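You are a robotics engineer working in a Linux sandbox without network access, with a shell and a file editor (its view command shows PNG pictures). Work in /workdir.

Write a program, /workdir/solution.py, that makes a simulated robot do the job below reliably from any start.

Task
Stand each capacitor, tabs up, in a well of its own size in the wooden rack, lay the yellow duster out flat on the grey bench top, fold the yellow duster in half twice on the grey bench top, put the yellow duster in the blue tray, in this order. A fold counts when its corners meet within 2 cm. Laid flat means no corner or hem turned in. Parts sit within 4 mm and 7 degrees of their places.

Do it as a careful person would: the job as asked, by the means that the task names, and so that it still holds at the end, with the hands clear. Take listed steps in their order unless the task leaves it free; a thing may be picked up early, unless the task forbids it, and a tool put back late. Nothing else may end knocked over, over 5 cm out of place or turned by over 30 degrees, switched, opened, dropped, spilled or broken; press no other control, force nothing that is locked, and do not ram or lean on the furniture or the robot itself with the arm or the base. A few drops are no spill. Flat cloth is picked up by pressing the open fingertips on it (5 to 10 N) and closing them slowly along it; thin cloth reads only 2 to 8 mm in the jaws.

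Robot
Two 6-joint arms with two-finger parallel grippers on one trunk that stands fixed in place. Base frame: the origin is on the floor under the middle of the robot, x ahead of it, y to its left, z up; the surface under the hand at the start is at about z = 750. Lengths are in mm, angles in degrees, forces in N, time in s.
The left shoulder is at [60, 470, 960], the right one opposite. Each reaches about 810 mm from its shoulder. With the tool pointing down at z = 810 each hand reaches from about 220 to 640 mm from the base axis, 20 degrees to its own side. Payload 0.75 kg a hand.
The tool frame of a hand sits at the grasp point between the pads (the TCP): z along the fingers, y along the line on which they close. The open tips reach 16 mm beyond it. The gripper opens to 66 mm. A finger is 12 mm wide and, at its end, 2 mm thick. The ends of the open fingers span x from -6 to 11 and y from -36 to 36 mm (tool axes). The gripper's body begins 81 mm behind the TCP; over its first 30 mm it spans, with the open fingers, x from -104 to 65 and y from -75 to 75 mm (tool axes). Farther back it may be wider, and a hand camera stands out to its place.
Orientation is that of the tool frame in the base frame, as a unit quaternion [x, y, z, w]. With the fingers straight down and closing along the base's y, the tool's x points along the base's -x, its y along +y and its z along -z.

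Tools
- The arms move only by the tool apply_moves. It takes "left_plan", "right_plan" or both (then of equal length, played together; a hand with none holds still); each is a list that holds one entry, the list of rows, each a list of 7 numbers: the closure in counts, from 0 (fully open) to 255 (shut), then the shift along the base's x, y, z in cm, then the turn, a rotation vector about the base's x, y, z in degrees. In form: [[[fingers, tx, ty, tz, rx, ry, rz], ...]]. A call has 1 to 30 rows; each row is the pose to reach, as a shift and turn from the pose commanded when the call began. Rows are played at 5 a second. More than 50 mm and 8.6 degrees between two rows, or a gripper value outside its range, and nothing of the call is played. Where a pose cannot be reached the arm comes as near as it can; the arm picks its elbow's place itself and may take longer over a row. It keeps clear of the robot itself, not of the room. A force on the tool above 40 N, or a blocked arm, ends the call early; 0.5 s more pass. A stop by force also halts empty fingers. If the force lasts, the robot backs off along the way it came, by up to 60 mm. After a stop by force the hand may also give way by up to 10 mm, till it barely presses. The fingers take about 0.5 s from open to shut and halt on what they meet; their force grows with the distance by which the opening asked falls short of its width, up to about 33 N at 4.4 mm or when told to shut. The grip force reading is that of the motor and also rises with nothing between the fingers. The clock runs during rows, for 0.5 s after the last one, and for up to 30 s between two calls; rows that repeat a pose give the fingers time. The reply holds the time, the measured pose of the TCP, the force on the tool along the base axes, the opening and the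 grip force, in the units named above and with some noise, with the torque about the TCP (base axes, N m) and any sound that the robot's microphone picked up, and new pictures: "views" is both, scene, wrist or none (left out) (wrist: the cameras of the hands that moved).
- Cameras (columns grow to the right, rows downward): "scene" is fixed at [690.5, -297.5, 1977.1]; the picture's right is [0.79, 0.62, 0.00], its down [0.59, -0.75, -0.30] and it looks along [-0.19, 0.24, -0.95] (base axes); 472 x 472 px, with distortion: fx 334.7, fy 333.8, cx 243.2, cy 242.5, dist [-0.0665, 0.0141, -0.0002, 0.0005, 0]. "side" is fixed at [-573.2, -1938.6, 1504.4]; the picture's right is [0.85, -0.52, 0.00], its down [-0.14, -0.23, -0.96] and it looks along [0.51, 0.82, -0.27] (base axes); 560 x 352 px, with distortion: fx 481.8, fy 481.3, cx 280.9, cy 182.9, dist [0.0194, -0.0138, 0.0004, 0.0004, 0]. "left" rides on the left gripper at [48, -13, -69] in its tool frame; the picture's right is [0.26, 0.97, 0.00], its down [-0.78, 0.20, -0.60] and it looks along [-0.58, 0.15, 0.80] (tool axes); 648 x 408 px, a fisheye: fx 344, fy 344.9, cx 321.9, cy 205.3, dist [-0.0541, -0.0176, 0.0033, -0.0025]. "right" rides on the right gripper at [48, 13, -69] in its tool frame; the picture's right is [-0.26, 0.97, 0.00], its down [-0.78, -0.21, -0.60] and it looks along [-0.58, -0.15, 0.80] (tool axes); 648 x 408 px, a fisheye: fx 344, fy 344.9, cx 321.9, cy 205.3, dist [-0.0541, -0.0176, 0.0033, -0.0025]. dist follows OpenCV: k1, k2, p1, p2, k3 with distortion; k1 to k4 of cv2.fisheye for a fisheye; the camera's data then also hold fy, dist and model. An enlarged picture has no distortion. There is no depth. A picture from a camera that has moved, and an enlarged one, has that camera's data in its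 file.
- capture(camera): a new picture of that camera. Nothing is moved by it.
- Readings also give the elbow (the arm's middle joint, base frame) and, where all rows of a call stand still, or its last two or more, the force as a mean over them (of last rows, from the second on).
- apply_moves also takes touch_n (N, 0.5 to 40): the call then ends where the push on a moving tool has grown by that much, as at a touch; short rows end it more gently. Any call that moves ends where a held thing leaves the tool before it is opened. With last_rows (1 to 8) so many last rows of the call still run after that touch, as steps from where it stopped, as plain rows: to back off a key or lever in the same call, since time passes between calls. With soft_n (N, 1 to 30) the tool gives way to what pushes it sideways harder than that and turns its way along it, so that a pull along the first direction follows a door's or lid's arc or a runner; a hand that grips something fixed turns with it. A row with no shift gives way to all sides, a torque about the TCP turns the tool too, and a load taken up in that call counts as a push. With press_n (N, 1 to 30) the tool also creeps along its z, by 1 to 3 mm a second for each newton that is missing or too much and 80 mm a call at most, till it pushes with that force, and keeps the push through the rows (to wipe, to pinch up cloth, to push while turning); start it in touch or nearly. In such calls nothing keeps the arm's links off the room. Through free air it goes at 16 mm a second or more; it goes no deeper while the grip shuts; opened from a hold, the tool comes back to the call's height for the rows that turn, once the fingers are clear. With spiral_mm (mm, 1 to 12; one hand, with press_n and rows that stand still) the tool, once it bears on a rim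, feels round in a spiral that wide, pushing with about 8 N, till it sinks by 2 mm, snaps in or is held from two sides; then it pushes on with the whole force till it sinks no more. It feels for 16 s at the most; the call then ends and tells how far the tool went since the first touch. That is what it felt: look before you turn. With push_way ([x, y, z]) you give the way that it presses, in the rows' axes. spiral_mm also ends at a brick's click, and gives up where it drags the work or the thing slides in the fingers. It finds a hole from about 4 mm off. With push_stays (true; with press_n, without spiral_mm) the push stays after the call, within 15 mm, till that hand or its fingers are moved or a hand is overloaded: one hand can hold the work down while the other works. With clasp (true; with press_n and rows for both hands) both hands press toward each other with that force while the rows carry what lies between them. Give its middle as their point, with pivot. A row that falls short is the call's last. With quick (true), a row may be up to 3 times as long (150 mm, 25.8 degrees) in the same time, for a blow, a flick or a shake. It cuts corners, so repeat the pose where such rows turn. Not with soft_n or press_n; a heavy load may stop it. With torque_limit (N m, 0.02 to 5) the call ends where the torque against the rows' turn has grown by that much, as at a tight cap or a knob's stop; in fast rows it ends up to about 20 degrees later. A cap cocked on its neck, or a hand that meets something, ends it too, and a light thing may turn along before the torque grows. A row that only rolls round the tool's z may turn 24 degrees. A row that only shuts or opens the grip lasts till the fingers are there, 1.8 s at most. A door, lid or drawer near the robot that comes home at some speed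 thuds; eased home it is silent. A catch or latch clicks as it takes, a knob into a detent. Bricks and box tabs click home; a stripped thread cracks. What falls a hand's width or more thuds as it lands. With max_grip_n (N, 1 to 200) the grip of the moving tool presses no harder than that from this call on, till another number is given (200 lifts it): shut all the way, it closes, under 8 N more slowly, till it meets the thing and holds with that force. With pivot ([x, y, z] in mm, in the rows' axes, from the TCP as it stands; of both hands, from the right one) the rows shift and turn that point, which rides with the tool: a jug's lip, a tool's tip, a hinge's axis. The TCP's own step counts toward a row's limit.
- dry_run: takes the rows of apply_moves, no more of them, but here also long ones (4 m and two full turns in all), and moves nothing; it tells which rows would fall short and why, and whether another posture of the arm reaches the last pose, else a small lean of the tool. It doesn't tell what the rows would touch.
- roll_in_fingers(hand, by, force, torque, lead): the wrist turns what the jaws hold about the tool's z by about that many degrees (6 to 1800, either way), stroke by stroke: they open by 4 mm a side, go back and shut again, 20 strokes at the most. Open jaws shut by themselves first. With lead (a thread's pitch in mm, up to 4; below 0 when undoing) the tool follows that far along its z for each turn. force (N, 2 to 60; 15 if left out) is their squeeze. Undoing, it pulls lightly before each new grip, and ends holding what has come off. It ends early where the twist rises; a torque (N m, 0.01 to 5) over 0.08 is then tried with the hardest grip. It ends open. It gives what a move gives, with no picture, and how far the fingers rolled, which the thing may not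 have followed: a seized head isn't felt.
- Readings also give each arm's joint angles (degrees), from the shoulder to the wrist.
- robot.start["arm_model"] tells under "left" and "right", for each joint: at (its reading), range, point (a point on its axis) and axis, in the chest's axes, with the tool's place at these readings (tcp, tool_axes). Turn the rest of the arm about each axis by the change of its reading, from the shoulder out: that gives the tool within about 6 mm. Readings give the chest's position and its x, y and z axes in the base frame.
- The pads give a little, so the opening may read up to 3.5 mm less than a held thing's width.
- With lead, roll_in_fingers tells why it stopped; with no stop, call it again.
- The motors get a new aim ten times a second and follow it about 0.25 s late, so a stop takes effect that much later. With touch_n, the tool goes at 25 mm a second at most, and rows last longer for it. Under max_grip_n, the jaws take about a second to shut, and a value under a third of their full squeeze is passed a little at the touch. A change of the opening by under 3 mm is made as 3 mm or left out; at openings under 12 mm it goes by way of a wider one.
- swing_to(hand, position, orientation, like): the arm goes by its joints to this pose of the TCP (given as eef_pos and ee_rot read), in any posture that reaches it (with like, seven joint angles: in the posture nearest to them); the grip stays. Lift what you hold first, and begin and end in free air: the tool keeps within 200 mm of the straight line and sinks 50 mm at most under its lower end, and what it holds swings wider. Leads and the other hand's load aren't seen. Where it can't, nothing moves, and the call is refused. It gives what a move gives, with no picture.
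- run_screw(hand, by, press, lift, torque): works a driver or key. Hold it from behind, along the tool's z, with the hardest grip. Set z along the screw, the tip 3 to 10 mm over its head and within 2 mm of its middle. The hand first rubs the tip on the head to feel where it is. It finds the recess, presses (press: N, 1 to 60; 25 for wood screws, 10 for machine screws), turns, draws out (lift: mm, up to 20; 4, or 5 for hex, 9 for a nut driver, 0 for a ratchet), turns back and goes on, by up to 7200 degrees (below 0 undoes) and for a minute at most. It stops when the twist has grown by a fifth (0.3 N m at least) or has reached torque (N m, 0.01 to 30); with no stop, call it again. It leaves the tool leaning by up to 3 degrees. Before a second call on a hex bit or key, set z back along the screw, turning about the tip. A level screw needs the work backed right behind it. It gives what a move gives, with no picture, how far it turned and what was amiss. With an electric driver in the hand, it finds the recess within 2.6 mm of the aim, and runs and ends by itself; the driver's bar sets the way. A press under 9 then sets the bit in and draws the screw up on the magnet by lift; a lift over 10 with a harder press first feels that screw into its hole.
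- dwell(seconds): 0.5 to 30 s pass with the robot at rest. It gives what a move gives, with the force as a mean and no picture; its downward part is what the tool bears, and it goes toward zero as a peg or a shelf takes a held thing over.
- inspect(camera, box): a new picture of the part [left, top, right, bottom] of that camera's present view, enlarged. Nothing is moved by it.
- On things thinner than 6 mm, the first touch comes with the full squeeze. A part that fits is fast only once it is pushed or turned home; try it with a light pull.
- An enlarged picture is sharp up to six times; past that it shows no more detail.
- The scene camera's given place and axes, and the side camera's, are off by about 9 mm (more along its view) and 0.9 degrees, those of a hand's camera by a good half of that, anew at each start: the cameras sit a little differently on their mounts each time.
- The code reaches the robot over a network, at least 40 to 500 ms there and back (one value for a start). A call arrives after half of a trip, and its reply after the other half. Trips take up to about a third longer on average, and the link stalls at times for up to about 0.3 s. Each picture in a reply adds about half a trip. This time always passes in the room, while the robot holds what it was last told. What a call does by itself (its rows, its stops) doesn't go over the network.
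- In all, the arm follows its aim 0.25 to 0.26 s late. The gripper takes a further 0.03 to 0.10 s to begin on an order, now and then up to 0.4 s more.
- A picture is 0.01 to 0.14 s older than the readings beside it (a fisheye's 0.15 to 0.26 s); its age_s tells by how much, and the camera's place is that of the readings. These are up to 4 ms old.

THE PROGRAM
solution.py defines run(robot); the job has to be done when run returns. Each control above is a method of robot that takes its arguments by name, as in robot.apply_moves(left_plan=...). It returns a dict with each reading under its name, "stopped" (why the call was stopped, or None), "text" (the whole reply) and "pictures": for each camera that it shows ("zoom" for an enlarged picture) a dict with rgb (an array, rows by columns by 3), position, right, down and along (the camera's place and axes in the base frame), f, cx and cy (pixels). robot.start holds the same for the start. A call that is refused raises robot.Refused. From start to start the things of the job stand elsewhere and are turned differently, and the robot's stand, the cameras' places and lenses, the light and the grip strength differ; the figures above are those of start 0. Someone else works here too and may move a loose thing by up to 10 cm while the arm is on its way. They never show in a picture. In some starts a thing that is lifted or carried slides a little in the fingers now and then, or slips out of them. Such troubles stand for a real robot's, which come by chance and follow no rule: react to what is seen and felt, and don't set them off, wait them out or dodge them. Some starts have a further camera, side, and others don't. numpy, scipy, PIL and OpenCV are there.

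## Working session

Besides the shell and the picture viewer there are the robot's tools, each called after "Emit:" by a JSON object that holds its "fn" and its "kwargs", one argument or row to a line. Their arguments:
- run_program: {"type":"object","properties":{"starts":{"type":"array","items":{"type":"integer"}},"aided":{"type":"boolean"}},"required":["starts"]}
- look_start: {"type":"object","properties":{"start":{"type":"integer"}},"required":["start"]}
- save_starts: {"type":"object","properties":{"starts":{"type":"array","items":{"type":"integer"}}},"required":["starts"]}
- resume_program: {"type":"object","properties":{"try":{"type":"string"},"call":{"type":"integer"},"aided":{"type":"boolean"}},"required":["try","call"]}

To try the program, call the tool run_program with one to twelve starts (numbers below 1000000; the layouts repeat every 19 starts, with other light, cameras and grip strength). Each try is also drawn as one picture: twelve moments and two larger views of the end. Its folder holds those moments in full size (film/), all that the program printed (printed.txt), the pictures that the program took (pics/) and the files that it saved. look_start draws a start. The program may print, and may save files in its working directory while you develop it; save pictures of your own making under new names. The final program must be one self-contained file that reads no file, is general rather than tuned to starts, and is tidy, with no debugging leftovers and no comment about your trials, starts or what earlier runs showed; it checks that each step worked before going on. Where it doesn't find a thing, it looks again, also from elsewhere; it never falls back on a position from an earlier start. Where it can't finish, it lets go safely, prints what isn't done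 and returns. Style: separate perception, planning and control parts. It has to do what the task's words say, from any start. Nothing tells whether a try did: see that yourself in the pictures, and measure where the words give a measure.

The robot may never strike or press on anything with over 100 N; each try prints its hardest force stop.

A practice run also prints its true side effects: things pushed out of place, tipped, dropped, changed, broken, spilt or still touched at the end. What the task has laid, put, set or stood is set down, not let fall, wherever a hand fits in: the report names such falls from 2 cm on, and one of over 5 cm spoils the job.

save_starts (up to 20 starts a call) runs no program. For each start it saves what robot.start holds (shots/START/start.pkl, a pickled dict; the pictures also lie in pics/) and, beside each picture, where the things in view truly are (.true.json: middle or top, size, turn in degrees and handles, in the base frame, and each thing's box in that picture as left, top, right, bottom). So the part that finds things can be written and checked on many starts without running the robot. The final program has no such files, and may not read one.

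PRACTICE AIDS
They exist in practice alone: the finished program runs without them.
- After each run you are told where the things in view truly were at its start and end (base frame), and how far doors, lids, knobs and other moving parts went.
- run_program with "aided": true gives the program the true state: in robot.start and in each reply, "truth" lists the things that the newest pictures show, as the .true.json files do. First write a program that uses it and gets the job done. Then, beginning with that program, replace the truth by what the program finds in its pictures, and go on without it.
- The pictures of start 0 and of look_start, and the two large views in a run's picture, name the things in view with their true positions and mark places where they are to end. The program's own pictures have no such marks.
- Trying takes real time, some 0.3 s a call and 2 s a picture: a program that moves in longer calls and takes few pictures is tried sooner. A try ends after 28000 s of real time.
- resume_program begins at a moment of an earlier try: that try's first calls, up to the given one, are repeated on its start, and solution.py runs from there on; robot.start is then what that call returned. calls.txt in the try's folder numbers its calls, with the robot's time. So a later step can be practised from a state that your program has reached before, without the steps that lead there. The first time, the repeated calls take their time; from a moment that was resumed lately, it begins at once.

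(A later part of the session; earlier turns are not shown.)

```bash
cd /workdir && cat src/gb_duster_plans.py
```

```text
# ======================================================================================================
# Planning: handling the duster
# ======================================================================================================

PLEAT_OPENING, PLEAT_TAIL, PLEAT_DEPTH = 44.0, 10.0, 13.0   # of a pinch at a corner: its width, and its distance from the edges
EDGE_SPAN = DUSTER_SIZE[1] - 2 * (PLEAT_TAIL + PLEAT_OPENING) + 6   # between two such pinches on a short edge


def tip_pose(point, axes):
    return make_pose(np.asarray(point, float) - axes @ TIP, axes)


def tilted_axes(yaw, lean, tilt):
    """Axes of a hand whose fingers are swung to its left by `tilt` degrees."""
    return turn(np.radians(tilt) * heading(np.radians(yaw))) @ tool_axes(yaw, lean)


def degrees_of(vector):
    return float(np.degrees(bearing(vector)))


def hands_gap(first, second, opening=20.0):
    """How near two hands come to each other."""
    points = hand_points(opening)
    return cKDTree(carry(first, points)).query(carry(second, points))[0].min()


def within_reach(model, point, axes):
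    """The pose with the fingertips at `point` that is tilted outward from these axes as little as the arm needs, or None."""
    outward = unit(at_height(point - model.chain.shoulder, 0.0))
    for tilt in np.radians(np.arange(0, 76, 3)):
        pose = tip_pose(point, turn(tilt * np.cross(outward, UP)) @ axes)
        if ease_of(model, pose) > 8:
            return pose
    return None


def carrying_pose(room, arm, point, yaw, lean, tilt=0.0):
    """A pose with the fingertips at `point` or, if something is in the way there, above it."""
    axes = tilted_axes(yaw, lean, tilt)
    for rise in np.arange(0.0, 160.0, 4.0):
        pose = within_reach(arm.model, point + rise * UP, axes)
        if pose is not None and room.clearance(pose, 10.0) > 5:
            return pose
    raise Trouble(f'the {arm.side} hand does not get to {np.round(point)}')


def finely(stops, spacing=45.0):
    """Rows of numbers that begin with a point, with more put in so that the points are `spacing` apart at most."""
    stops = np.array(stops, float)
    rows = [stops[:1]]
    for first, second in zip(stops, stops[1:]):
        rows.append(np.linspace(first, second, int(np.linalg.norm((second - first)[..., :3], axis=-1).max() / spacing) + 2)[1:])
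    return np.concatenate(rows)


def single_route(room, arm, stops):
    """Poses through stops of x, y, z of the fingertips, yaw and lean."""
    return [carrying_pose(room, arm, stop[:3], *stop[3:]) for stop in finely(stops)]


def pair_routes(room, arms, stops):
    """Routes for two hands through stops that each hold x, y, z, yaw, lean and perhaps tilt for both; the hands lean apart as needed."""
    routes = {arm: [] for arm in arms}
    for stop in finely(stops):
        across = np.cross(UP, unit(at_height(stop[1, :3] - stop[0, :3], 0.0)))
        for spread in np.radians(np.arange(0, 41, 4)):
            poses = [carrying_pose(room, arm, each[:3], *each[3:]) for arm, each in zip(arms, stop)]
            poses = [within_reach(arm.model, carry(pose, TIP), turn(way * spread * across) @ pose[:3, :3])
                     for arm, pose, way in zip(arms, poses, (-1, 1))]
            if all(pose is not None for pose in poses) and hands_gap(*poses) > 16:
                break
        else:
            raise Trouble('the hands would meet')
        for arm, pose in zip(arms, poses):
            routes[arm].append(pose)
    return routes


def abreast(x, y, z, lean, yaw=0.0):
    """A stop for the left and the right hand that hold a short edge across `yaw`."""
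    left = EDGE_SPAN / 2 * heading(np.radians(yaw + 90))
    return [np.r_[(x, y, z) + way * left, yaw - 12 * way, lean] for way in (1, -1)]


def joint_route(arm, start, end, count=10):
    """Poses from one near the present pose to another, along which the joints turn evenly."""
    joints = [arm.model.joints_for(start, arm.joints), arm.model.joints_for(end)]
    if joints[0] is None or joints[1] is None:
        raise Trouble(f'the {arm.side} arm does not reach {np.round(end[:3, 3])}')
    return [arm.model.tool(each) for each in np.linspace(*joints, count + 1)[1:]]


@dataclass(eq=False)
class Touch:
    """How a hand comes down on the duster; its fingers close across `yaw`, and it slides by `slide` while it presses."""
    arm: object
    point: np.ndarray
    yaw: float
    lean: float = 0.0
    opening: float = PLEAT_OPENING
    slide: np.ndarray = field(default_factory=lambda: np.zeros(3))
    level: float = CLOTH_Z
    tilt: float = 0.0

    def pose(self, height=0.0, share=0.0):
        axes = tilted_axes(self.yaw, self.lean, self.tilt)
        lower_edge = TIP + (5 * np.clip(self.lean / 10, -1, 1), 0, 0)
        return make_pose(at_height(self.point + share * self.slide, self.level + height) - axes @ lower_edge, axes)

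    def hover(self):
        pose = self.pose(20) @ make_pose((0, 0, -40))
        return within_reach(self.arm.model, carry(pose, TIP), pose[:3, :3])

    def possible(self, room, ease):
        return (all(ease_of(self.arm.model, self.pose(15, share)) > ease for share in (0, 1))
                and all(room.clearance(self.pose(0, share), self.opening) > 3 for share in (0, 0.7))
                and self.hover() is not None and room.clearance(self.hover(), self.opening) > 3)


def fitted(room, touch, play=0.0, least=-40.0):
    """The possible touch that is most like this one in its lean and, within `play` degrees, in its yaw; or None."""
    if room.in_tray(touch.point):
        room, touch = room.with_open_tray(), replace(touch, level=CLOTH_Z + TRAY_FLOOR_Z - BENCH_Z)
    ways = itertools.product(np.arange(-play, play + 1, 8.0), np.arange(-84.0, 85.0, 3.0), (9.0, 3.0))
    for yaw, lean, ease in sorted(ways, key=lambda way: abs(way[0]) + abs(way[1]) - 2 * way[2]):
        changed = replace(touch, yaw=touch.yaw + yaw, lean=touch.lean + lean)
        if least <= changed.lean < 45 and changed.possible(room, ease):
            return changed
    return None


def corner_touch(arm, point, along, inward):
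    """A pinch at the corner `point` that closes `along` one edge, with the hand facing out over that edge."""
    middle = point + along * (PLEAT_TAIL + PLEAT_OPENING / 2) + inward * PLEAT_DEPTH
    return Touch(arm, middle, degrees_of(-inward), 20.0)


def square_to(along, toward):
    """The level direction at right angles to `along` that points to the side of `toward`."""
    across = np.cross(UP, along)
    return across * np.sign(across @ toward)


def outward_touch(room, arms, corner, side):
    """A pinch at a corner that closes along one of its sides and faces out over it, by the hand of that end; or None."""
    along = corner.sides[side]
    inward = square_to(along, corner.inward)
    arm = arms[0] if np.cross(along, inward)[2] < 0 else arms[1]
    return fitted(room, corner_touch(arm, corner.point, along, inward), 24, least=-10.0)


def any_touch(room, arms, point, opening, yaws=()):
    """A pinch at a point by whichever hand gets there best, with one of these yaws if any are given; or None."""
    touches = []
    for arm in arms:
        natural = degrees_of(point - arm.model.chain.shoulder)
        for yaw in yaws or natural + np.array([0, 40, -40, 90, -90]):
            touch = fitted(room, Touch(arm, point, yaw, 5.0, opening))
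            if touch is not None:
                touches.append((abs(touch.lean) + 0.15 * abs(np.degrees(wrapped(np.radians(yaw - natural)))), touch))
    return min(touches, key=lambda each: each[0], default=(0, None))[1]


def lane(room):
    """The near end and the middle line of the strip between the tray and the rack on which the duster is handled."""
    right = carry(room.tray, box_corners(TRAY_SIZE))[:, 1].max()
    left = carry(room.rack, box_corners(RACK_SIZE))[:, 1].min()
    near = max(room.bench[0, 3] - BENCH_SIZE[0] / 2, STAND_FRONT + 58)
    return near, min(right + DUSTER_SIZE[1] / 2 + 18, (right + left) / 2)


def hanging_pose(room, arm):
    """Where a hand holds the duster high enough for the other one to take its lowest corner."""
    return tip_pose((395.0, lane(room)[1] + 25 * (arm.sign - 0.6), 1380.0), tool_axes(-70 * arm.sign, 85))


LOWEST_LEVEL_Z = 925.0                       # a level hand at this height has its camera above the capacitors
LEVEL_YAWS = (95.0, 122.0, 66.0)


def level_hand(arm, point, distance=0.0, yaw=LEVEL_YAWS[0]):
    """A hand that points across the bench from its own side, at a point so far ahead of its TCP."""
    return make_pose(at_height(point, max(point[2], LOWEST_LEVEL_Z)), tool_axes(-yaw * arm.sign, 88)) @ make_pose((0, 0, -distance))


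def workable(room, arm, *poses):
    return all(ease_of(arm.model, pose) > 4 and room.clearance(pose) > 4 for pose in poses)


def side_views(room, arm, point):
    """Poses from which a level hand sees `point` from different sides."""
    poses = []
    for yaw in sorted(LEVEL_YAWS):
        ways = itertools.product(np.linspace(yaw, LEVEL_YAWS[0], 6), (175, 150))
        poses += [next((pose for pose in (level_hand(arm, point, far, way) for way, far in ways) if workable(room, arm, pose)), None)]
    poses = [pose for pose in poses if pose is not None]
    if len(poses) < 2:
        raise Trouble(f'the {arm.side} hand cannot look round the hanging duster')
    return poses


def lowest_grips(room, arm, silhouettes, tip):
    """Where and with which yaw a level hand can grip the lowest tip of the duster; the narrowest way comes first."""
    middle, grips = place_above_tip(silhouettes, tip, max(tip[2] + 19, LOWEST_LEVEL_Z)), []
    for silhouette in silhouettes:
        ends = silhouette.section(middle)
        point = middle + (np.ptp(ends) < 58) * ends.mean() * silhouette.left
        for yaw in np.linspace(abs(degrees_of(middle - silhouette.origin)), LEVEL_YAWS[0], 5):
            if workable(room, arm, level_hand(arm, point, 100, yaw), level_hand(arm, point, -5, yaw)):
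                grips.append((max(np.ptp(ends), 35.0) + 0.1 * abs(yaw - LEVEL_YAWS[0]), point, yaw))
                break
    return [grip[1:] for grip in sorted(grips, key=lambda grip: grip[0])]


def first_touch(room, arms, footprint):
    """How to take up a duster that lies anyhow: at a corner if one shows, else at an outlying part."""
    for corner in footprint.corners():
        along = corner.sides[np.argmax(np.abs(corner.sides[:, 1]))]
        wish = corner_touch(None, corner.point, along, square_to(along, corner.inward))
        touch = any_touch(room, arms, wish.point + 4 * corner.inward, 40.0, (wish.yaw, wish.yaw - 180))
        if corner.likeness > 0.25 and touch is not None:
            return touch
    points = footprint.points[::97]
    inner = points[footprint.value(footprint.depth(), points) > 14]
    reach = flat_distance(inner, footprint.points.mean(0)) - np.maximum(0.0, inner[:, 0] - 480)
    for point in inner[np.argsort(-reach)][::4]:
        touch = any_touch(room, arms, point, 54.0)
        if touch is not None:
            return touch
    raise Trouble('the duster is out of reach')


def apex_touch(room, arms, footprint, keeper):
    """With the duster laid out from its diagonal: a pinch at one of its two tips; or None.

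    It is the tip that a short edge joins to the keeper's corner, or with no keeper the one that lies on top.
    """
    tips = []
    for arm, corner, side in itertools.product(arms, footprint.corners(), (0, 1)):
        way, short, long = at_height(arm.tip - corner.point, 0.0), corner.sides[side], corner.sides[1 - side]
        if corner.likeness > 0.4 and 170 < np.linalg.norm(way) < 305 and unit(way) @ short > 0.93:
            touch = outward_touch(room, arms, corner, side)
            if touch is not None and touch.arm is not arm:
                tips.append((3 * (arm is keeper) + footprint.follows(corner.point + 55 * short + 150 * long, long), touch))
    return max(tips, key=lambda tip: tip[0], default=(0, None))[1]


def far_corner_touches(room, arms, footprint):
    """Pinches at the two corners of a short edge that lies across, on the far side of the duster; or None."""
    corners = [corner for corner in footprint.corners() if corner.true]
    for left, right in itertools.permutations(corners, 2):
        along = unit(right.point - left.point)
        inward = np.cross(along, UP)
        if (-45 < flat_distance(left.point, right.point) - DUSTER_SIZE[1] < 12 and inward[0] < -0.6
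                and min(left.inward @ unit(inward + along), right.inward @ unit(inward - along)) > 0.9):
            touches = [fitted(room, replace(corner_touch(arm, corner.point, way, inward), yaw=degrees_of(-inward) - 12 * arm.sign,
                                            lean=32.0, slide=way * PLEAT_OPENING / 2), 24)
                       for arm, corner, way in zip(arms, (left, right), (along, -along))]
            if all(touches) and hands_gap(*(touch.pose(0, 1) for touch in touches)) > 12:
                return touches
    return None


def pair_fitted(room, choices, play):
    """The first of several choices of two touches that both hands can make at once."""
    for choice in choices:
        touches = [fitted(room, touch, play) for touch in choice]
        if all(touches) and min(hands_gap(*(touch.pose(0, share) for touch in touches)) for share in (0, 1)) > 12:
            return touches
    raise Trouble('the hands do not get to their places on the duster')


def far_edge_touches(room, arms):
    """Where the pleats on a short edge are set down and opened, as far out as the duster's length needs."""
    near, middle = lane(room)
    return pair_fitted(room, ([Touch(arm, np.array([near + x, middle + arm.sign * (EDGE_SPAN / 2 - 3), CLOTH_Z]), -12.0 * arm.sign, 36.0,
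                                     slide=np.array([4, arm.sign * 0.75 * PLEAT_OPENING, 0])) for arm in arms]
                              for x in range(372, 280, -12)), 24)


def smoothing_touches(room, arms, footprint):
    """Strokes near the far corners of the open duster that draw it smooth, and wholly onto the bench."""
    near, middle = lane(room)
    points = footprint.points
    far, aside = np.percentile(points[:, 0], 99), np.median(points[:, 1])
    shift = np.array([np.clip(near + 12 - np.percentile(points[:, 0], 0.3), 14, 70), np.clip(middle - aside, -30, 30), 0])
    return pair_fitted(room, ([Touch(arm, np.array([far - back, aside + arm.sign * (DUSTER_SIZE[1] / 2 - inset), CLOTH_Z]),
                                     -24.0 * arm.sign, 28.0, 40.0, shift + (0, 12 * arm.sign, 0)) for arm in arms]
                              for back in (30, 50, 75, 100) for inset in (32, 52)), 24)


def first_fold_touches(room, arms, footprint):
    """Pinches at the middles of the long edges."""
    right, left = footprint.halving_points(footprint.frame()[0][:3, 0], (13, 13))
    yaw = degrees_of(left - right)
    return pair_fitted(room, ([Touch(arms[0], left, yaw - 180, 12.0, 47.0), Touch(arms[1], right, yaw, lean, 47.0)]
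                              for lean in (12.0, 24.0)), 0)


def second_fold_touches(room, arms, footprint):
    """Pinches through both layers, at the middle of the first crease and at that of the open edge."""
    far, near = footprint.halving_points(footprint.frame()[0][:3, 1], (17, 7.5))
    yaw = degrees_of(far - near)
    return pair_fitted(room, ([Touch(arms[0], far, yaw, 3.0, 60.0), Touch(arms[1], near, yaw, lean, 48.0)]
                              for lean in (22.0, 26.0, 30.0, 34.0)), 0)


def crease_routes(room, touches, travel, path, slack=0.0):
    """Routes for the hands that hold a crease which is to be laid down in the direction `travel`.

    A stop of the path has x, y and z of the crease's middle, how far each hand's fingers are tilted back, and the share
    of their lean that the hands keep.
    """
    between = carry(touches[0].pose(), TIP) - carry(touches[1].pose(), TIP)
    along = square_to(travel, between)
    half, swing = (np.linalg.norm(between) - slack) / 2 * along, np.degrees(wrapped(bearing(along) - bearing(between)))
    backs = [-np.sign(heading(np.radians(touch.yaw + 90)) @ travel) for touch in touches]
    stops = [[np.r_[stop[:3] + way * half, touch.yaw + swing, touch.lean * stop[5], back * tilt]
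              for touch, way, back, tilt in zip(touches, (1, -1), backs, stop[3:5])] for stop in np.array(path, float)]
    return pair_routes(room, [touch.arm for touch in touches], stops)


FIRST_HANG_X = 248.0
# Ahead of the place where the halves hang: x, z, and the tilt of the fingers. The hems touch down at a low angle.
FIRST_LAY = ((0, 951, 35), (22, 940, 58), (50, 921, 58), (80, 894, 58), (175, 800, 35), (207, 770, 22), (215, 765, 20))
# To the left of the lane's middle: y, z, the tilts of both hands, and the share of their lean.
SECOND_LAY = ((120, 910, 0, 30, 1), (120, 907, 5, 42, 0.45), (120, 905, 10, 55, 0), (105, 875, 10, 58, 0), (65, 840, 5, 58, 0),
              (12, 800, 0, 55, 0), (-22, 774, 0, 50, 0), (-30, 768, 0, 48, 0))


def first_fold_routes(room, touches):
    """The routes that lift the duster till its halves hang together, and those that lay them down away from the robot."""
    x, y = (touches[0].point[0] + touches[1].point[0]) / 2, lane(room)[1]
    rise = ((x, 790, 0), (x - 10, 860, 0), (x - 60, 950, 0), (FIRST_HANG_X, FIRST_LAY[0][1], 0))
    lay = np.array(FIRST_LAY) + (FIRST_HANG_X, 0, 0)
    return [crease_routes(room, touches, AHEAD, [(x, y, z, tilt, tilt, 1) for x, z, tilt in path]) for path in (rise, lay)]


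def second_fold_routes(room, touches):
    """The same for the halved duster, which is laid down toward the tray."""
    x, y, _ = (touches[0].point + touches[1].point) / 2
    lay = [(x, lane(room)[1] + aside, *rest) for aside, *rest in SECOND_LAY]
    rise = [(x, y, 790, 0, 0, 1), (x, y + 5, 830, 0, 5, 1), (x, y + 30, 915, 0, 15, 1), *lay[:3]]
    return [crease_routes(room, touches, RIGHTWARD, path, slack=3.0) for path in (rise, lay[2:])]


def crease_touches(room, arms, footprint):
    """The right hand's grip round the middle of the folded duster's right edge."""
    pose, _ = footprint.frame()
    point = footprint.chord(pose[:3, 3], pose[:3, 1])[0] + 12 * pose[:3, 1]
    touch = fitted(room, Touch(arms[1], point, degrees_of(pose[:3, 0]), 5.0, 34.0, tilt=9.0))
    if touch is None:
        raise Trouble('the folded duster is out of reach')
    return [touch]


def tray_route(room, touch):
    """The way on which the folded duster is drawn by its right edge over the tray's rim, and let down inside."""
    turned = wrapped(yaw_of(room.tray), np.pi / 2)
    half = np.abs(carry(level_pose(0, 0, 0, yaw_of(room.tray) - turned), TRAY_SIZE / 2))[1]
    tray = level_pose(*room.tray[:2, 3], 0.0, turned)
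    way = np.array([(-10, half + 25, 815), (0, half - 25, 815), (0, 30, 790), (0, -75, 768)])
    way = way[min(3, np.sum(way[:, 1] > carry(inverse(tray), touch.point)[1] - 20)):]
    start = np.r_[at_height(touch.point, touch.level + 37) + (10, -20, 0), touch.yaw, 5]
    return single_route(room.with_open_tray(), touch.arm, [start] + [np.r_[carry(tray, stop), np.degrees(turned), 5] for stop in way])
```

```bash
cd /workdir && cat src/h_control.py src/j_survey.py
```

```text
# ======================================================================================================
# Control
# ======================================================================================================

ROW_TIME, MOST_ROWS = 0.2, 30
ROW_SHIFT, ROW_TURN = 48.0, np.radians(8.3)
STIFFNESS = np.array([43.0, 265.0, 227.0, 10.0, 37.0, 10.4])  # of the joints, in N m per radian


class Friction:
    """Learns how far from its aim each joint comes to rest: it sags under its load and drags against its motion."""

    def __init__(self):
        # For each joint, in degrees: offset, sag per N m, drag, drag per N m.
        self.terms = np.array([[0, 0, 0.12, 0], [0, 0.11, 0.2, 0.075], [0, 0.05, 0.15, 0.06]] + [[0, 0, 0.25, 0]] * 3)
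        self.spread = np.tile(np.diag(np.array([0.15, 0.04, 0.1, 0.02]) ** 2), (6, 1, 1))

    @staticmethod
    def _factors(torques, ways):
        return np.stack([np.ones(6), torques, -ways, -ways * np.abs(torques)], 1)

    def lag(self, torques, ways):
        return np.radians(np.sum(self._factors(torques, ways) * self.terms, 1))

    def learn(self, torques, ways, lag, travel):
        """Takes in the lag of those joints that came to rest after moving."""
        misses = np.degrees(lag - self.lag(torques, ways))
        for i, factors in enumerate(self._factors(torques, ways)):
            if abs(ways[i]) > 0.9 and abs(misses[i]) < 1.5:
                self.spread[i] += np.diag([1.0, 0, 0.3, 0]) * (0.02 + 0.002 * min(np.degrees(travel), 30)) ** 2
                gain = self.spread[i] @ factors / (factors @ self.spread[i] @ factors + 0.06 ** 2)
                self.terms[i] += gain * misses[i]
                self.terms[i, 2:] = np.maximum(self.terms[i, 2:], 0.0)
                self.spread[i] -= np.outer(gain, factors @ self.spread[i])

    def expect_new_load(self):
        self.spread[:, 0, 0] += np.array([0, 0.3, 0.2, 0.1, 0.2, 0]) ** 2


class Arm:
    """What is known of one arm: its readings, the pose that it was last told, and its grip."""

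    def __init__(self, side, start):
        self.side = side
        self.model, self.friction = ArmModel(side, start), Friction()
        self.frame = View(start['pictures'][side])
        self.bench_colour = bench_colour(self.frame)
        self.command, self.guessed = None, False
        self.closure = 0.0
        self.read(start)

    def read(self, reply):
        joints = np.radians(np.array(reply[self.side + '_joint angles'])[Chain.JOINTS])
        pose, jacobian, _ = self.model.chain.forward(joints)
        miss, shifts = reply[self.side + '_eef_pos'] - pose[:3, 3], jacobian[:3]
        self.joints = joints + shifts.T @ np.linalg.solve(shifts @ shifts.T + 150 ** 2 * np.eye(3), miss)
        self.opening = reply[self.side + '_gripper_width']
        self.grip_force = reply[self.side + '_gripper_force']

    @property
    def pose(self):
        return self.model.tool(self.joints)

    @property
    def position(self):
        return self.pose[:3, 3]

    @property
    def tip(self):
        return carry(self.pose, TIP)

    @property
    def sign(self):
        """The way along y to this arm's own side."""
        return 1 if self.side == 'left' else -1

    def joints_along(self, poses):
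        track, joints = [], self.joints
        least = min(np.radians(1), self.model.chain.margin(joints) - np.radians(0.5))
        for pose in poses:
            joints = self.model.joints_for(pose, joints)
            if joints is None or self.model.chain.margin(joints) < least:
                raise Trouble(f'the {self.side} arm does not reach {np.round(pose[:3, 3])}')
            track.append(joints)
        return np.array(track)

    def aims_along(self, track):
        """Joint aims that make up for sag and drag, and the way in which each joint moves last."""
        aims, ways, former = [], np.zeros(6), self.joints
        for joints in track:
            step = joints - former
            ways = np.where(np.abs(step) > np.radians(0.015), np.sign(step), ways)
            former = np.where(np.abs(step) > np.radians(0.015), joints, former)
            aims.append(joints - self.friction.lag(self.model.chain.weight_torques(joints), ways))
        return aims, ways

    def resting_aim(self, joints):
        """The aim under which the joints stay where they are without creeping."""
        return joints - self.friction.lag(self.model.chain.weight_torques(joints), np.zeros(6))

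    def pressing_aim(self, joints, force):
        """The aim under which the fingertips, held up at these joints, press down with this force."""
        pose, jacobian, _ = self.model.chain.forward(joints)
        torques = -force * (jacobian[:3].T + np.cross(jacobian[3:].T, pose[:3, :3] @ TIP)) @ UP / 1000
        lag = self.friction.lag(self.model.chain.weight_torques(joints), np.clip(torques / 0.3, -1, 1))
        return joints + torques / STIFFNESS - lag

    def row(self, command, closure):
        swing = turn_vector(command[:3, :3] @ self.command[:3, :3].T)
        return [float(value) for value in np.r_[closure, (command[:3, 3] - self.command[:3, 3]) / 10, np.degrees(swing)]]


def closure_for(opening):
    return float(np.clip(255 * (1 - opening / FULL_OPENING), 0, 255))


def separation(first, second):
    """Distance and angle between two poses."""
    return np.linalg.norm(first[:3, 3] - second[:3, 3]), np.linalg.norm(turn_vector(first[:3, :3] @ second[:3, :3].T))


def timed_rows(routes, speed, spin):
    """The poses, row by row, along routes of equally many poses, played together with a gentle start and end."""
    legs = np.array([[separation(a, b) for a, b in zip(route, route[1:])] for route in routes]).max(0)
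    ends = np.r_[0, np.cumsum(np.maximum(legs[:, 0] / speed, np.degrees(legs[:, 1]) / spin) + 1e-6)]
    count = int(np.ceil(ends[-1] / ROW_TIME + (0.9 if ends[-1] > 0.05 else 0)))
    paces = np.minimum(1.0, np.minimum(np.arange(1, count + 1), np.arange(count, 0, -1)) / 2)
    marks = np.interp(np.cumsum(paces) / paces.sum() * ends[-1], ends, np.arange(len(ends)))
    spots = [(min(int(mark), len(legs) - 1), mark - min(int(mark), len(legs) - 1)) for mark in marks]
    return [[blend(route[leg], route[leg + 1], share) for leg, share in spots] for route in routes]


def within_row_limits(starts, commands):
    """The rows of commands for several arms, with more put in wherever a step would be too long."""
    rows, former = [], starts
    for row in zip(*commands):
        steps = np.array([separation(a, b) for a, b in zip(former, row)]) / (ROW_SHIFT, ROW_TURN)
        parts = int(steps.max()) + 1
        rows += [[blend(a, b, (i + 1) / parts) for a, b in zip(former, row)] for i in range(parts)]
        former = row
    return rows


class Rig:
    """The robot's two arms and its cameras. Poses are true ones, as far as the arms' models know."""

    def __init__(self, robot):
        self.robot = robot
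        self.left, self.right = self.arms = tuple(Arm(side, robot.start) for side in ('left', 'right'))
        scene = View(robot.start['pictures']['scene'])
        self.scene_pose, self.scene_given, self.scene_colour = scene.pose, scene.pose, bench_colour(scene)
        self.scene_frame = scene

    def other(self, arm):
        return self.right if arm is self.left else self.left

    def _call(self, control, **arguments):
        reply = getattr(self.robot, control)(**arguments)
        if 'left_joint angles' in reply:
            for arm in self.arms:
                arm.read(reply)
        return reply

    def _swing(self, arm, joints):
        command = arm.model.chain.pose(arm.resting_aim(joints))
        reply = self._call('swing_to', hand=arm.side, position=command[:3, 3].tolist(),
                           orientation=Rotation.from_matrix(command[:3, :3]).as_quat().tolist(),
                           like=np.insert(np.degrees(joints), 2, 0.0).tolist())
        arm.command, arm.guessed = None if reply['stopped'] else command, False

    def know_command(self, arm):
        """Rows count from the pose last told, which a stop or a press changes; a swing on the spot sets it anew."""
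        for _ in range(3):
            if arm.command is None or arm.guessed:
                try:
                    self._swing(arm, arm.joints)
                except self.robot.Refused:        # too near to the other hand: a guess has to do till they are apart
                    if arm.command is None:
                        arm.command, arm.guessed = arm.model.chain.pose(arm.resting_aim(arm.joints)), True
                    return
        if arm.command is None:
            raise Trouble(f'the {arm.side} arm is held up')

    def _play(self, arms, rows, closures=None, **options):
        """Plays rows of commands; gives the last reply."""
        calls = -(-len(rows) // MOST_ROWS)
        for part in np.array_split(np.arange(len(rows)), calls):
            plans = {arm.side + '_plan': [[arm.row(rows[k][i], arm.closure if closures is None else closures[k][i])
                                           for k in part]] for i, arm in enumerate(arms)}
            reply = self._call('apply_moves', **plans, **options)
            for i, arm in enumerate(arms):
                arm.command = None if reply['stopped'] else rows[part[-1]][i]
            if reply['stopped']:
                break
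        return reply

    def move(self, routes, speed=160.0, spin=36.0, free=True):
        """Takes each arm through its list of poses; with `free` nothing is to hold the hands back."""
        arms = list(routes)
        for arm in arms:
            self.know_command(arm)
        timed = timed_rows([[arm.pose] + list(routes[arm]) for arm in arms], speed, spin)
        tracks = [arm.joints_along(poses) for arm, poses in zip(arms, timed)]
        plans = [arm.aims_along(track) for arm, track in zip(arms, tracks)]
        commands = [[arm.model.chain.pose(aim) for aim in aims + [aims[-1], arm.resting_aim(track[-1])]]
                    for arm, track, (aims, _) in zip(arms, tracks, plans)]
        before = [arm.joints for arm in arms]
        reply = self._play(arms, within_row_limits([arm.command for arm in arms], commands))
        if reply['stopped']:
            raise Trouble(reply['stopped'])
        for arm, track, (aims, ways), was in zip(arms, tracks, plans, before):
            if np.abs(arm.joints - track[-1]).max() > np.radians(1.4 if free else 4.0):
                arm.command = None                # the robot has changed the order, to keep clear of itself
            elif free:
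                moved = np.abs(arm.joints - was) > np.radians(0.08)
                arm.friction.learn(arm.model.chain.weight_torques(arm.joints), ways * moved,
                                   arm.joints - aims[-1], np.abs(track[-1] - was).max())

    def go(self, arm, *poses, **manner):
        self.move({arm: poses}, **manner)

    def settle(self, arm, pose, tolerance=0.5, tries=4):
        """Corrects the hand's pose till it is within `tolerance` mm."""
        for _ in range(tries):
            distance, angle = separation(arm.pose, pose)
            if distance + 60 * angle < tolerance:
                return
            self.go(arm, pose, speed=60)

    def press(self, routes, forces, openings=None):
        """Takes the fingertips through these poses, one to a row, pressing down with this force, or with a force each.

        `openings` holds the grips' opening for each row, or an opening each.
        """
        arms = list(routes)
        for arm in arms:
            self.know_command(arm)
        commands = [[arm.model.chain.pose(arm.pressing_aim(joints, force)) for joints in arm.joints_along(routes[arm])]
                    for arm, force in zip(arms, np.broadcast_to(forces, len(arms)))]
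        rows = within_row_limits([arm.command for arm in arms], commands)
        closures = [[arm.closure for arm in arms]] * len(rows)
        if openings is not None:
            closures[-len(openings):] = [[closure_for(each) for each in np.broadcast_to(row, len(arms))] for row in openings]
        for arm, closure in zip(arms, closures[-1]):
            arm.closure = closure
        return self._play(arms, rows, closures)

    def grip(self, openings, rows=1, **options):
        """Sets the openings of the hands, which stand still, over so many rows."""
        arms = list(openings)
        for arm in arms:
            self.know_command(arm)
        closures = np.linspace([arm.closure for arm in arms], [closure_for(openings[arm]) for arm in arms], rows + 1)[1:]
        for arm, closure in zip(arms, closures[-1]):
            arm.closure = closure
        self._play(arms, [[arm.command for arm in arms]] * rows, closures, **options)

    def look(self, arm, points=None):
        """A picture from a hand's camera, enlarged round `points` if they are given."""
        if points is None:
            view = View(self._call('capture', camera=arm.side)['pictures'][arm.side])
            arm.bench_colour = bench_colour(view, arm.bench_colour)
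            arm.joints = arm.model.joints_behind(view, arm.joints)
            pose = arm.pose @ arm.model.seat
        else:
            box = arm.frame.placed(arm.pose @ arm.model.seat).box_round(points)
            view = View(self._call('inspect', camera=arm.side, box=box)['pictures']['zoom'])
            arm.bench_colour = bench_colour(view, arm.bench_colour)
            pose = arm.pose @ arm.model.seat @ inverse(arm.model.chain.pose(arm.joints) @ arm.model.mount) @ view.pose
        view.rgb *= GREY / arm.bench_colour
        return view.placed(pose)

    def overview(self, points=None):
        """A picture from the scene camera, enlarged round `points` if they are given."""
        if points is None:
            view = View(self._call('capture', camera='scene')['pictures']['scene'])
        else:
            box = self.scene_frame.placed(self.scene_pose).box_round(points)
            view = View(self._call('inspect', camera='scene', box=box)['pictures']['zoom'])
        self.scene_colour = bench_colour(view, self.scene_colour)
        view.rgb *= GREY / self.scene_colour
        return view.placed(self.scene_pose @ inverse(self.scene_given) @ view.pose)


# ======================================================================================================
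# The job: looking round
# ======================================================================================================

def hidden_by_arms(rig, view):
    return np.any([view.covered_by(solid) for arm in rig.arms for solid in arm_solids(arm.model, arm.joints)], 0)


def hand_view(rig, arm):
    """A picture from a hand's camera and the mask of what its fingers hide."""
    view = rig.look(arm)
    return view, hidden_by_fingers(view, arm.pose, arm.opening)


def rack_points(rack, margin=15.0):
    return carry(rack, box_corners(RACK_SIZE + 2 * margin))


def find_furniture(rig, room):
    scene = rig.overview()
    room.bench = find_bench(scene)
    room.card = find_card(scene, room.bench)
    room.tray = find_tray(scene, level_pose(500, 0, BENCH_Z + TRAY_SIZE[2], 0), 400, 88)


def hidden_by_capacitors(room, view):
    return np.any([view.covered_by(each.hull(1.5)) for each in room.capacitors] + [np.zeros(view.rgb.shape[:2], bool)], 0)


def rack_from_above(rig, room):
    """Finds the rack with the scene camera; gives the picture and its mask."""
    view = rig.overview()
    rough = search_rack(view, level_pose(520, 200, RACK_TOP_Z, -np.pi / 2), 320, 88, hidden_by_arms(rig, view))
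    view = rig.overview(rack_points(rough, 25))
    hidden = hidden_by_arms(rig, view)
    room.place_rack(search_rack(view, rough, 12, 4, hidden))
    hidden |= hidden_by_capacitors(room, view)
    sighting = fit_rack(view, room.rack, level=True, hidden=hidden)
    if sighting is not None and sighting.sure:
        room.place_rack(sighting.pose)
    return view, hidden


def scene_shot(rig, room):
    view, hidden = rack_from_above(rig, room)
    sighting = fit_rack(view, room.rack, level=False, hidden=hidden)
    if sighting is None or not sighting.sure:
        raise Trouble('the scene camera does not show the rack')
    return RackShot.of(None, None, inverse(rig.scene_pose) @ sighting.pose, sighting.information)


def follow_furniture(rig, room, view):
    """Finds the tray and the rack anew if this picture of the scene camera shows them elsewhere."""
    tray = find_tray(view, room.tray, 120, 32)
    if tray is not None and separation(tray, room.tray)[0] > 6:
        room.tray = tray
    if separation(search_rack(view, room.rack, 120, 32, hidden_by_arms(rig, view)), room.rack)[0] > 12:
        rack_from_above(rig, room)


def photograph_rack(rig, room, arm, ways):
    """Takes one hand round the rack; gives its shots of the rack, and each whole picture with the joints behind it."""
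    shots, pictures = [], []
    for pose in survey_poses(room, arm.model, ways):
        rig.go(arm, pose)
        view, hidden = hand_view(rig, arm)
        pictures.append((view, arm.joints))
        rough = aim_at_rack(view, room.rack, hidden)
        if np.linalg.norm(view.position - rough[:3, 3]) > 350:
            view = rig.look(arm, rack_points(rough))
        for _ in range(2):
            sighting = fit_rack(view, rough, level=False, hidden=hidden_by_fingers(view, arm.pose, arm.opening))
            if sighting is not None and sighting.support > 150 and sighting.share > 0.65:
                shots.append(RackShot.of(arm.model, arm.joints, inverse(arm.pose @ arm.model.seat) @ sighting.pose, sighting.information))
                break
            rough = rough if sighting is None else sighting.pose
    return shots, pictures


def calibrate_on_rack(rig, room):
    """Calibrates both arms and the scene camera, in stages; gives the left hand's views."""
    rig.move({arm: [resting_pose(arm.side)] for arm in rig.arms})
    find_furniture(rig, room)
    shots, pictures, fingers = [scene_shot(rig, room)], {arm: [] for arm in rig.arms}, {}
    for side, ways in SURVEY_STAGES:
        arm = getattr(rig, side)
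        if arm is rig.right:
            rig.go(rig.left, lifted(rig.left.pose, max(0.0, 960 - rig.left.position[2])), resting_pose('left'))
        new_shots, new_pictures = photograph_rack(rig, room, arm, ways)
        if len(new_shots) < len(ways) / 2:
            raise Trouble(f'the {side} hand does not see the rack')
        shots, pictures[arm] = shots + new_shots, pictures[arm] + new_pictures
        views = [view.placed(arm.model.mount) for view, _ in pictures[arm]]
        fingers[arm.model] = (views[0], find_fingertips(views))
        rig.scene_pose, room.rack, trusted = calibrate(shots, fingers, rig.scene_given, room.rack)
        if not trusted[0] or trusted.mean() < 0.75:
            raise Trouble('the cameras do not agree on the rack')
        if ways is SURVEY_STAGES[0][1]:
            find_furniture(rig, room)
    rig.go(rig.right, resting_pose('right'))
    rack = room.rack
    rack_from_above(rig, room)
    if separation(rack, room.rack)[0] > 3:
        raise Trouble('the rack has been moved')
    find_furniture(rig, room)
    model = rig.left.model
    return [view.placed(model.tool(joints) @ model.seat) for view, joints in pictures[rig.left]]


def survey(rig):
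    """Finds the fixed things and calibrates the robot; gives the room and the left hand's views of it."""
    room = Room()
    for _ in range(3):
        try:
            return room, calibrate_on_rack(rig, room)
        except Trouble as trouble:
            print(f'Looking round again: {trouble}.')
    raise Trouble('the robot could not be calibrated on the rack')
```

```bash
cd /workdir && cat src/k_racking.py src/d_capacitors.py
```

```text
# ======================================================================================================
# The job: the capacitors
# ======================================================================================================

TRAVEL_Z = 875.0                             # an empty hand at this height passes over everything that stands


def travel(rig, room, arm, pose):
    """Takes an empty hand to a pose, over the things on the bench."""
    rig.go(arm, *route_over(room, arm.pose, pose, hand_points(FULL_OPENING), floor=TRAVEL_Z))


def track_rack(room, view, hidden):
    """Corrects the rack's pose from a picture; tells whether that shows it about where it was."""
    sighting = fit_rack(view, room.rack, level=True, hidden=hidden | hidden_by_capacitors(room, view))
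    if sighting is None or not sighting.sure:
        return False
    change = pose_change(inverse(room.rack) @ sighting.pose)[[0, 1, 5]]
    x, y, yaw = np.linalg.solve(sighting.information + np.diag([4.0, 4.0, 20.0]), sighting.information @ change)
    room.place_rack(room.rack @ level_pose(x, y, 0, np.radians(yaw)))
    return True


def list_capacitors(room, views, masks):
    """Replaces what is known of the capacitors by what these views show."""
    middle = level_pose(room.bench[0, 3] - 100, room.wall - 330, BENCH_Z, 0)
    found = find_standing(views, masks, middle, (500, 660))
    seated = find_standing(views, masks, lifted(room.rack, -WELL_DEPTH), RACK_SIZE + 30)
    room.capacitors = []
    for well, (kind, _) in enumerate(WELLS):
        if any(each.kind == kind and flat_distance(each.foot, room.well_floor(well)) < 5 for _, each in seated):
            room.capacitors.append(Capacitor(kind, make_pose(room.well_floor(well)), well))
    for _, each in found:
        if room.open_bench(each.foot[None])[0] and sum(other.kind == each.kind for other in room.capacitors) < 2:
            room.capacitors.append(each)


def scout(rig, room, turn_number):
    """Looks for the rack and all capacitors anew; each turn looks from somewhat other places."""
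    arm, pictures = rig.left, []
    arm.closure = 0.0
    for pose in scouting_poses(room, arm.model, 35 * min(turn_number, 1) * heading(2.4 * turn_number)):
        travel(rig, room, arm, pose)
        pictures.append(hand_view(rig, arm))
    if not any([track_rack(room, view, hidden) for view, hidden in pictures[::-1]][:3]):
        rig.go(arm, resting_pose('left'))
        rack_from_above(rig, room)
    list_capacitors(room, *zip(*pictures))


def sight_standing(rig, arm, capacitor):
    """Looks at a capacitor from just above it; gives its foot, or None if it isn't there."""
    view, hidden = hand_view(rig, arm)
    found = find_standing([view], [hidden], make_pose(capacitor.foot), (110, 110), (capacitor.kind,), step=1.0)
    near = [each for score, each in found if score > 0.3 and flat_distance(each.foot, capacitor.foot) < 8]
    return fit_standing(view, near[0], hidden) if near else None


def holds(arm, kind):
    return -4.5 < arm.opening - 2 * kind.radius < 2.5 and arm.grip_force > 8


def take_capacitor(rig, room, capacitor, lean, yaw):
    """Grips an upright capacitor; gives the hold."""
    arm, kind = rig.left, capacitor.kind
    held = upright_hold(kind, lean)
    arm.closure = closure_for(2 * kind.radius + GRIP_ROOM)
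    travel(rig, room, arm, lifted(hand_for(held, capacitor.foot, yaw), 48))
    foot = sight_standing(rig, arm, capacitor)
    if foot is None:
        raise Trouble(f'the {kind.name} capacitor is not where it was')
    capacitor.pose = make_pose(foot)
    grip = hand_for(held, foot, yaw)
    rig.go(arm, lifted(grip, 30), grip, speed=80)
    rig.settle(arm, grip, tolerance=2.0, tries=2)
    rig.grip({arm: 0.0}, rows=4)
    if not holds(arm, kind):
        raise Trouble(f'the fingers missed the {kind.name} capacitor')
    arm.friction.expect_new_load()
    view, hidden = hand_view(rig, arm)
    held = shifted(held, (inverse(arm.pose) @ make_pose(foot) - held)[:3, 3] * (1, 0, 1))
    return Hold(kind, held, view.placed(arm.model.seat), hidden)


def carry_capacitor(rig, room, capacitor, hold, foot, yaw):
    """Carries a capacitor till its foot is there, and looks; tells if it has stayed fast, and if the rack is in its place."""
    arm = rig.left
    points = np.vstack([hand_points(arm.opening), Capacitor(hold.kind, hold.pose).hull(4)])
    rig.go(arm, *route_over(room, arm.pose, hand_for(hold.pose, foot, yaw), points, (capacitor,)), speed=120)
    view, hidden = hand_view(rig, arm)
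    if not holds(arm, hold.kind):
        raise Trouble(f'the {hold.kind.name} capacitor has slipped out')
    slide = hold.update(view.placed(arm.model.seat))
    capacitor.pose = arm.pose @ hold.pose
    return slide < 2, track_rack(room, view, hidden)


def let_go(rig, capacitor):
    arm = rig.left
    rig.grip({arm: 2 * capacitor.kind.radius + RELEASE_ROOM}, rows=2)
    arm.friction.expect_new_load()
    rig.go(arm, lifted(arm.pose, 50), speed=100, free=False)


def stand_in_well(rig, room, capacitor, hold, well):
    """Lowers a held capacitor into a well; if it meets the rim, it is lifted and aimed anew."""
    arm, misses, rack_sought = rig.left, 0, False
    for _ in range(12):
        _, yaw = best_yaw(room, arm.model, capacitor, hold.pose, room.well_floor(well), RELEASE_ROOM)
        if yaw is None:
            raise Trouble(f'there is no way into the {hold.kind.name} well')

        def over_rim(height):
            aside = (misses > 1) * 1.5 * heading(2.4 * misses)
            return hand_for(hold.pose, room.well_floor(well) + aside + (WELL_DEPTH + height) * UP, yaw)

        fast, rack_seen = carry_capacitor(rig, room, capacitor, hold, room.well_floor(well) + (WELL_DEPTH + 20) * UP, yaw)
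        if not rack_seen and not rack_sought:
            carry_capacitor(rig, room, capacitor, hold, np.array([300.0, room.wall - 200, TRAVEL_Z]), yaw)
            rack_from_above(rig, room)
            rack_sought = True
        elif fast:
            rig.go(arm, over_rim(4), speed=50)
            rig.settle(arm, over_rim(4), tolerance=1.3, tries=3)
            rig.go(arm, over_rim(-7), speed=20, free=False)
            if (arm.pose @ hold.pose)[2, 3] < RACK_TOP_Z - 3.5:
                rig.go(arm, over_rim(-WELL_DEPTH - 1.5), speed=30, free=False)
                if (arm.pose @ hold.pose)[2, 3] < RACK_TOP_Z - WELL_DEPTH + 5:
                    capacitor.well, capacitor.pose = well, make_pose(room.well_floor(well))
                    return let_go(rig, capacitor)
            rig.go(arm, over_rim(20), speed=50, free=False)
            misses, rack_sought = misses + 1, False
    raise Trouble(f'the {hold.kind.name} capacitor does not go into its well')


def set_capacitor_down(rig, room, capacitor, hold):
    """Stands a held capacitor on the nearest free part of the bench."""
    arm = rig.left
    for foot in free_spots(room, capacitor, arm.position):
        _, yaw = best_yaw(room, arm.model, capacitor, hold.pose, foot, RELEASE_ROOM)
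        if yaw is not None:
            carry_capacitor(rig, room, capacitor, hold, foot + 20 * UP, yaw)
            rig.go(arm, hand_for(hold.pose, foot + 6 * UP, yaw), speed=50)
            rig.go(arm, hand_for(hold.pose, foot - 1.5 * UP, yaw), speed=20, free=False)
            capacitor.pose = make_pose(foot)
            return let_go(rig, capacitor)


def back_off(rig, arm):
    """Takes an empty hand straight up, clear of the things on the bench."""
    rig.grip({arm: min(FULL_OPENING, arm.opening + RELEASE_ROOM)})
    rig.go(arm, lifted(arm.pose, max(0.0, TRAVEL_Z - arm.position[2])), speed=80, free=False)


def move_capacitor(rig, room, capacitor, well, lean, yaw):
    """Takes one capacitor to its well; if that fails, the hand ends empty and clear, and the trouble is passed on."""
    arm, hold = rig.left, None
    try:
        hold = take_capacitor(rig, room, capacitor, lean, yaw)
        stand_in_well(rig, room, capacitor, hold, well)
    except Trouble:
        if hold is not None and holds(arm, hold.kind):
            set_capacitor_down(rig, room, capacitor, hold)
        back_off(rig, arm)
        raise


def rack_capacitors(rig, room, views):
    """Stands all capacitors in their wells, and sees that they are there."""
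    arm = rig.left
    list_capacitors(room, views, [hidden_by_fingers(view, view.pose @ inverse(arm.model.seat), FULL_OPENING) for view in views])
    if len(room.capacitors) < len(WELLS):
        scout(rig, room, 0)
    for turn_number in range(8):
        try:
            while (transfer := next_transfer(room, arm.model)) is not None:
                move_capacitor(rig, room, *transfer)
        except Trouble as trouble:
            print(f'Looking again: {trouble}.')
        scout(rig, room, turn_number)
        if not any(room.free_wells(kind) for kind in KINDS):
            return
    raise Trouble('not all capacitors are in their wells')


# ======================================================================================================
# Perception: the capacitors
# ======================================================================================================

@dataclass(eq=False)
class Capacitor:
    """`pose` has its origin in the middle of the foot and its z toward the tabs."""
    kind: Kind
    pose: np.ndarray
    well: int = None

    @property
    def foot(self):
        return self.pose[:3, 3]

    @property
    def lid(self):
        return carry(self.pose, self.kind.height * UP)

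    @property
    def upright(self):
        return self.pose[2, 2] > 0.95

    def hull(self, grow=0.0):
        rim = circle(self.kind.radius + grow, 16)[0]
        tabs = rim / 2 + (self.kind.height + TAB_HEIGHT + grow) * UP
        return carry(self.pose, np.vstack([rim - grow * UP, rim + (self.kind.height + grow) * UP, tabs]))

    def distances(self, points):
        local, half = carry(inverse(self.pose), points), (self.kind.height + TAB_HEIGHT) / 2
        return outside(np.c_[np.hypot(local[:, 0], local[:, 1]) - self.kind.radius, np.abs(local[:, 2] - half) - half])


def capacitor_colours(view):
    """How much each pixel looks like a lid, and like each kind's sleeve."""
    rgb = smooth(view.rgb, 0.9)
    green, blue = shares(rgb)
    level, plain = rgb.mean(-1), ramp(blue, 0.56, 0.64)
    lid = ramp(-green, -0.965, -0.93) * ramp(-blue, -1.15, -1.08) * ramp(level, 30, 42) * ramp(-level, -145, -125)
    tabs = cv2.morphologyEx(lid * plain, cv2.MORPH_CLOSE, cv2.getStructuringElement(cv2.MORPH_ELLIPSE, (11, 11)))
    colours = {'lid': np.maximum(lid * plain, tabs * (1 - plain)),
               'blue': ramp(blueness(rgb), 0.06, 0.2),
               'white': ramp(level, 125, 160) * ramp(blue, 0.7, 0.8) * ramp(-green, -0.99, -0.965),
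               'black': ramp(-level, -62, -45) * plain}
    colours['silver'] = ramp(level, 55, 75) * ramp(blue, 0.7, 0.8) * (1 - colours['blue']) * (1 - colours['lid'])
    return colours


def standing_scores(view, colours, kind, grid, hidden):
    """How well a capacitor with its foot at each point of the grid fits the picture, and where that can be told."""
    def mean_over(image, height, inner, outer):
        offsets = np.linalg.norm(Grid(np.eye(4), (2 * outer, 2 * outer), grid.step).local, axis=-1)
        weights = (ramp(offsets - inner, -grid.step / 2, grid.step / 2) if inner else 1.0) * ramp(outer - offsets, -grid.step / 2, grid.step / 2)
        return cv2.filter2D(view.sample(grid.points + height * UP, image), -1, weights / weights.sum())

    lid, sleeve, radius = colours['lid'], colours[kind.name], kind.radius
    score = mean_over(lid, kind.height, 0, kind.lid - 0.5) - mean_over(lid, kind.height, kind.lid + 1, radius + 3)
    body = np.maximum(lid, sleeve) - (colours['white'] if kind.name == 'silver' else 0)
    fits = np.mean([mean_over(body, share * kind.height, 0, radius - 2) for share in (0.15, 0.6)], 0)
    if kind.name != 'black':
        fits = (fits + mean_over(sleeve, kind.height, kind.lid + 0.5, radius - 0.3)) / 2
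    return score * (0.3 + 0.7 * np.clip(fits, 0, 1)), mean_over(~hidden, kind.height, 0, radius) > 0.85


def find_standing(views, masks, area, size, kinds=KINDS, step=1.5):
    """Upright capacitors with their feet on the level of `area`, best first, each with its score."""
    grid, found = Grid(area, size, step), []
    colours = [capacitor_colours(view) for view in views]
    for kind in kinds:
        scores, seen = np.array([standing_scores(view, colour, kind, grid, mask)
                                 for view, colour, mask in zip(views, colours, masks)]).transpose(1, 0, 2, 3)
        score = ((scores * seen).sum(0) / np.maximum(seen.sum(0), min(len(views), 2))).astype(np.float32)
        peaks = np.argwhere((score == cv2.dilate(score, np.ones((9, 9)))) & (score > 0.2))
        found += [(score[row, column], Capacitor(kind, make_pose(grid.points[row, column]))) for row, column in peaks]
    kept = []
    for score, each in sorted(found, key=lambda pair: -pair[0]):
        if all(flat_distance(each.foot, other.foot) > each.kind.radius + other.kind.radius - 2 for _, other in kept):
            kept.append((score, each))
    return kept


def capacitor_edges(capacitor, eye):
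    """Points, tangents and outward directions of the lid's edge and of the body's outline, in the capacitor's frame."""
    kind, eye = capacitor.kind, carry(inverse(capacitor.pose), eye)
    points, tangents, outwards = circle(kind.lid, 48)
    lid = (points + kind.height * UP, tangents, outwards)
    spread = np.arccos(min(1.0, kind.radius / np.hypot(*eye[:2])))
    outwards = heading(bearing(eye) + spread * np.r_[np.linspace(-0.9, 0.9, 20), [-1.0] * 14, [1.0] * 14])
    heights = np.r_[[0.3] * 20, np.tile(np.linspace(3, kind.height - 8, 14), 2)]
    tangents = np.vstack([np.cross(UP, outwards[:20]), np.tile(UP, (28, 1))])
    return lid, (kind.radius * outwards + np.outer(heights, UP), tangents, outwards)


def edge_steps(kind):
    """How the colour steps outward at the lid's edge and at the body's outline."""
    def levels(colours):
        return np.log(colours + 25)

    def contrast(inner, outer):
        return np.linalg.norm(levels(outer) - levels(inner), axis=-1)

    def bluer(inner, outer):
        return (levels(outer) - levels(inner)) @ (-1.0, 0.0, 1.0)

    def brighter(inner, outer):
        return (outer - inner)[..., 2] / 150

    return {'blue': bluer, 'black': contrast}.get(kind.name, brighter), contrast


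def fit_standing(view, capacitor, hidden):
    """The foot of an upright capacitor from its edges, or None."""
    scale = view.focal[0] / np.linalg.norm(capacitor.lid - view.position)
    spreads, change = np.array([3.0, 3.0, 0.5, 0.2]), np.zeros(4)
    for reach in (2.0, 1.2, 0.8):
        pose = shifted(capacitor.pose, change[:3] * spreads[:3])
        lid, body = capacitor_edges(Capacitor(capacitor.kind, pose), view.position)
        edges = [snap_to_edges(view, carry(pose, points), tangents, outwards, reach, step, least)
                 for (points, tangents, outwards), step, least in zip((lid, body), edge_steps(capacitor.kind), (0.08, 0.15))]
        edges[1].found &= values_at(hidden, edges[1].pixels, 1) < 0.1
        if edges[0].found.sum() < 14:
            return None

        def misses(x):
            foot = capacitor.foot + x[:3] * spreads[:3]
            return np.r_[edges[0].misses(view, foot + lid[0] + x[3] * spreads[3] * lid[2]),
                         edges[1].misses(view, foot + body[0])] / (0.3 + 0.1 * scale)

        change = least_squares(lambda x: np.r_[softened(misses(x), 1.2 * reach), 3 * x], change).x
    if np.sum(np.abs(misses(change)[:edges[0].found.sum()]) < 2.0) < 14:
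        return None
    return capacitor.foot + change[:3] * spreads[:3]


class Hold:
    """How a capacitor lies in the fingers, and how it looked there when it was taken; views are in the tool frame."""

    def __init__(self, kind, pose, view, hidden):
        self.kind, self.taken, self.pose = kind, pose, pose
        disc = Grid(lifted(np.eye(4), kind.height), (2 * kind.radius, 2 * kind.radius), 1.0).points.reshape(-1, 3)
        outwards = np.tile(circle(1.0, 90)[0], (26, 1))
        body = kind.radius * outwards + np.outer(np.repeat(kind.height - 1.4 * np.arange(26), 90), UP)
        points = carry(pose, np.vstack([disc[np.hypot(disc[:, 0], disc[:, 1]) < kind.radius - 0.5], body]))
        normals = np.vstack([np.tile(UP, (len(points) - len(body), 1)), outwards]) @ pose[:3, :3].T
        shown = (np.sum(normals * unit(view.position - points), 1) > 0.3) & (values_at(hidden, view.project(points), 1) < 0.1)
        self.points, self.view = points[shown], view

    @staticmethod
    def _detail(view, sigma):
        level = np.log(view.rgb.mean(-1) + 30)
        return np.clip(smooth(level, sigma) - smooth(level, 3 * sigma), -0.12, 0.12)

    def _likeness(self, view, changes, sigma):
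        slides = np.array([make_pose(PAD) @ small_pose((x, 0, z, 0, swing, 0)) @ make_pose(-PAD) for x, z, swing in changes])
        points = self.points[::int(sigma)]
        was = self.view.sample(points[None], self._detail(self.view, sigma))[0]
        now = view.sample(np.einsum('nij,pj->npi', slides[:, :3, :3], points) + slides[:, None, :3, 3], self._detail(view, sigma))
        return unit(now - now.mean(1, keepdims=True)) @ unit(was - was.mean()), slides

    def update(self, view):
        """Takes in a new view; tells by how much the foot has moved in the fingers."""
        changes = np.array(list(itertools.product(np.arange(-9, 9.1, 1.5), np.arange(-4.5, 19, 1.5), np.arange(-24, 25, 4))))
        scores, _ = self._likeness(view, changes, 3.0)
        best = changes[np.argmax(scores - 0.006 * np.linalg.norm(changes * (1, 1, 0.5), axis=1))]
        changes = np.vstack([np.zeros(3), best + np.array(list(itertools.product(*[np.arange(-3, 4)] * 3))) * (0.4, 0.4, 1.0)])
        scores, slides = self._likeness(view, changes, 1.3)
        pose = slides[scores.argmax() if scores.max() > max(0.45, scores[0] + 0.12) else 0] @ self.taken
        moved, self.pose = np.linalg.norm(pose[:3, 3] - self.pose[:3, 3]), pose
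        return moved
```

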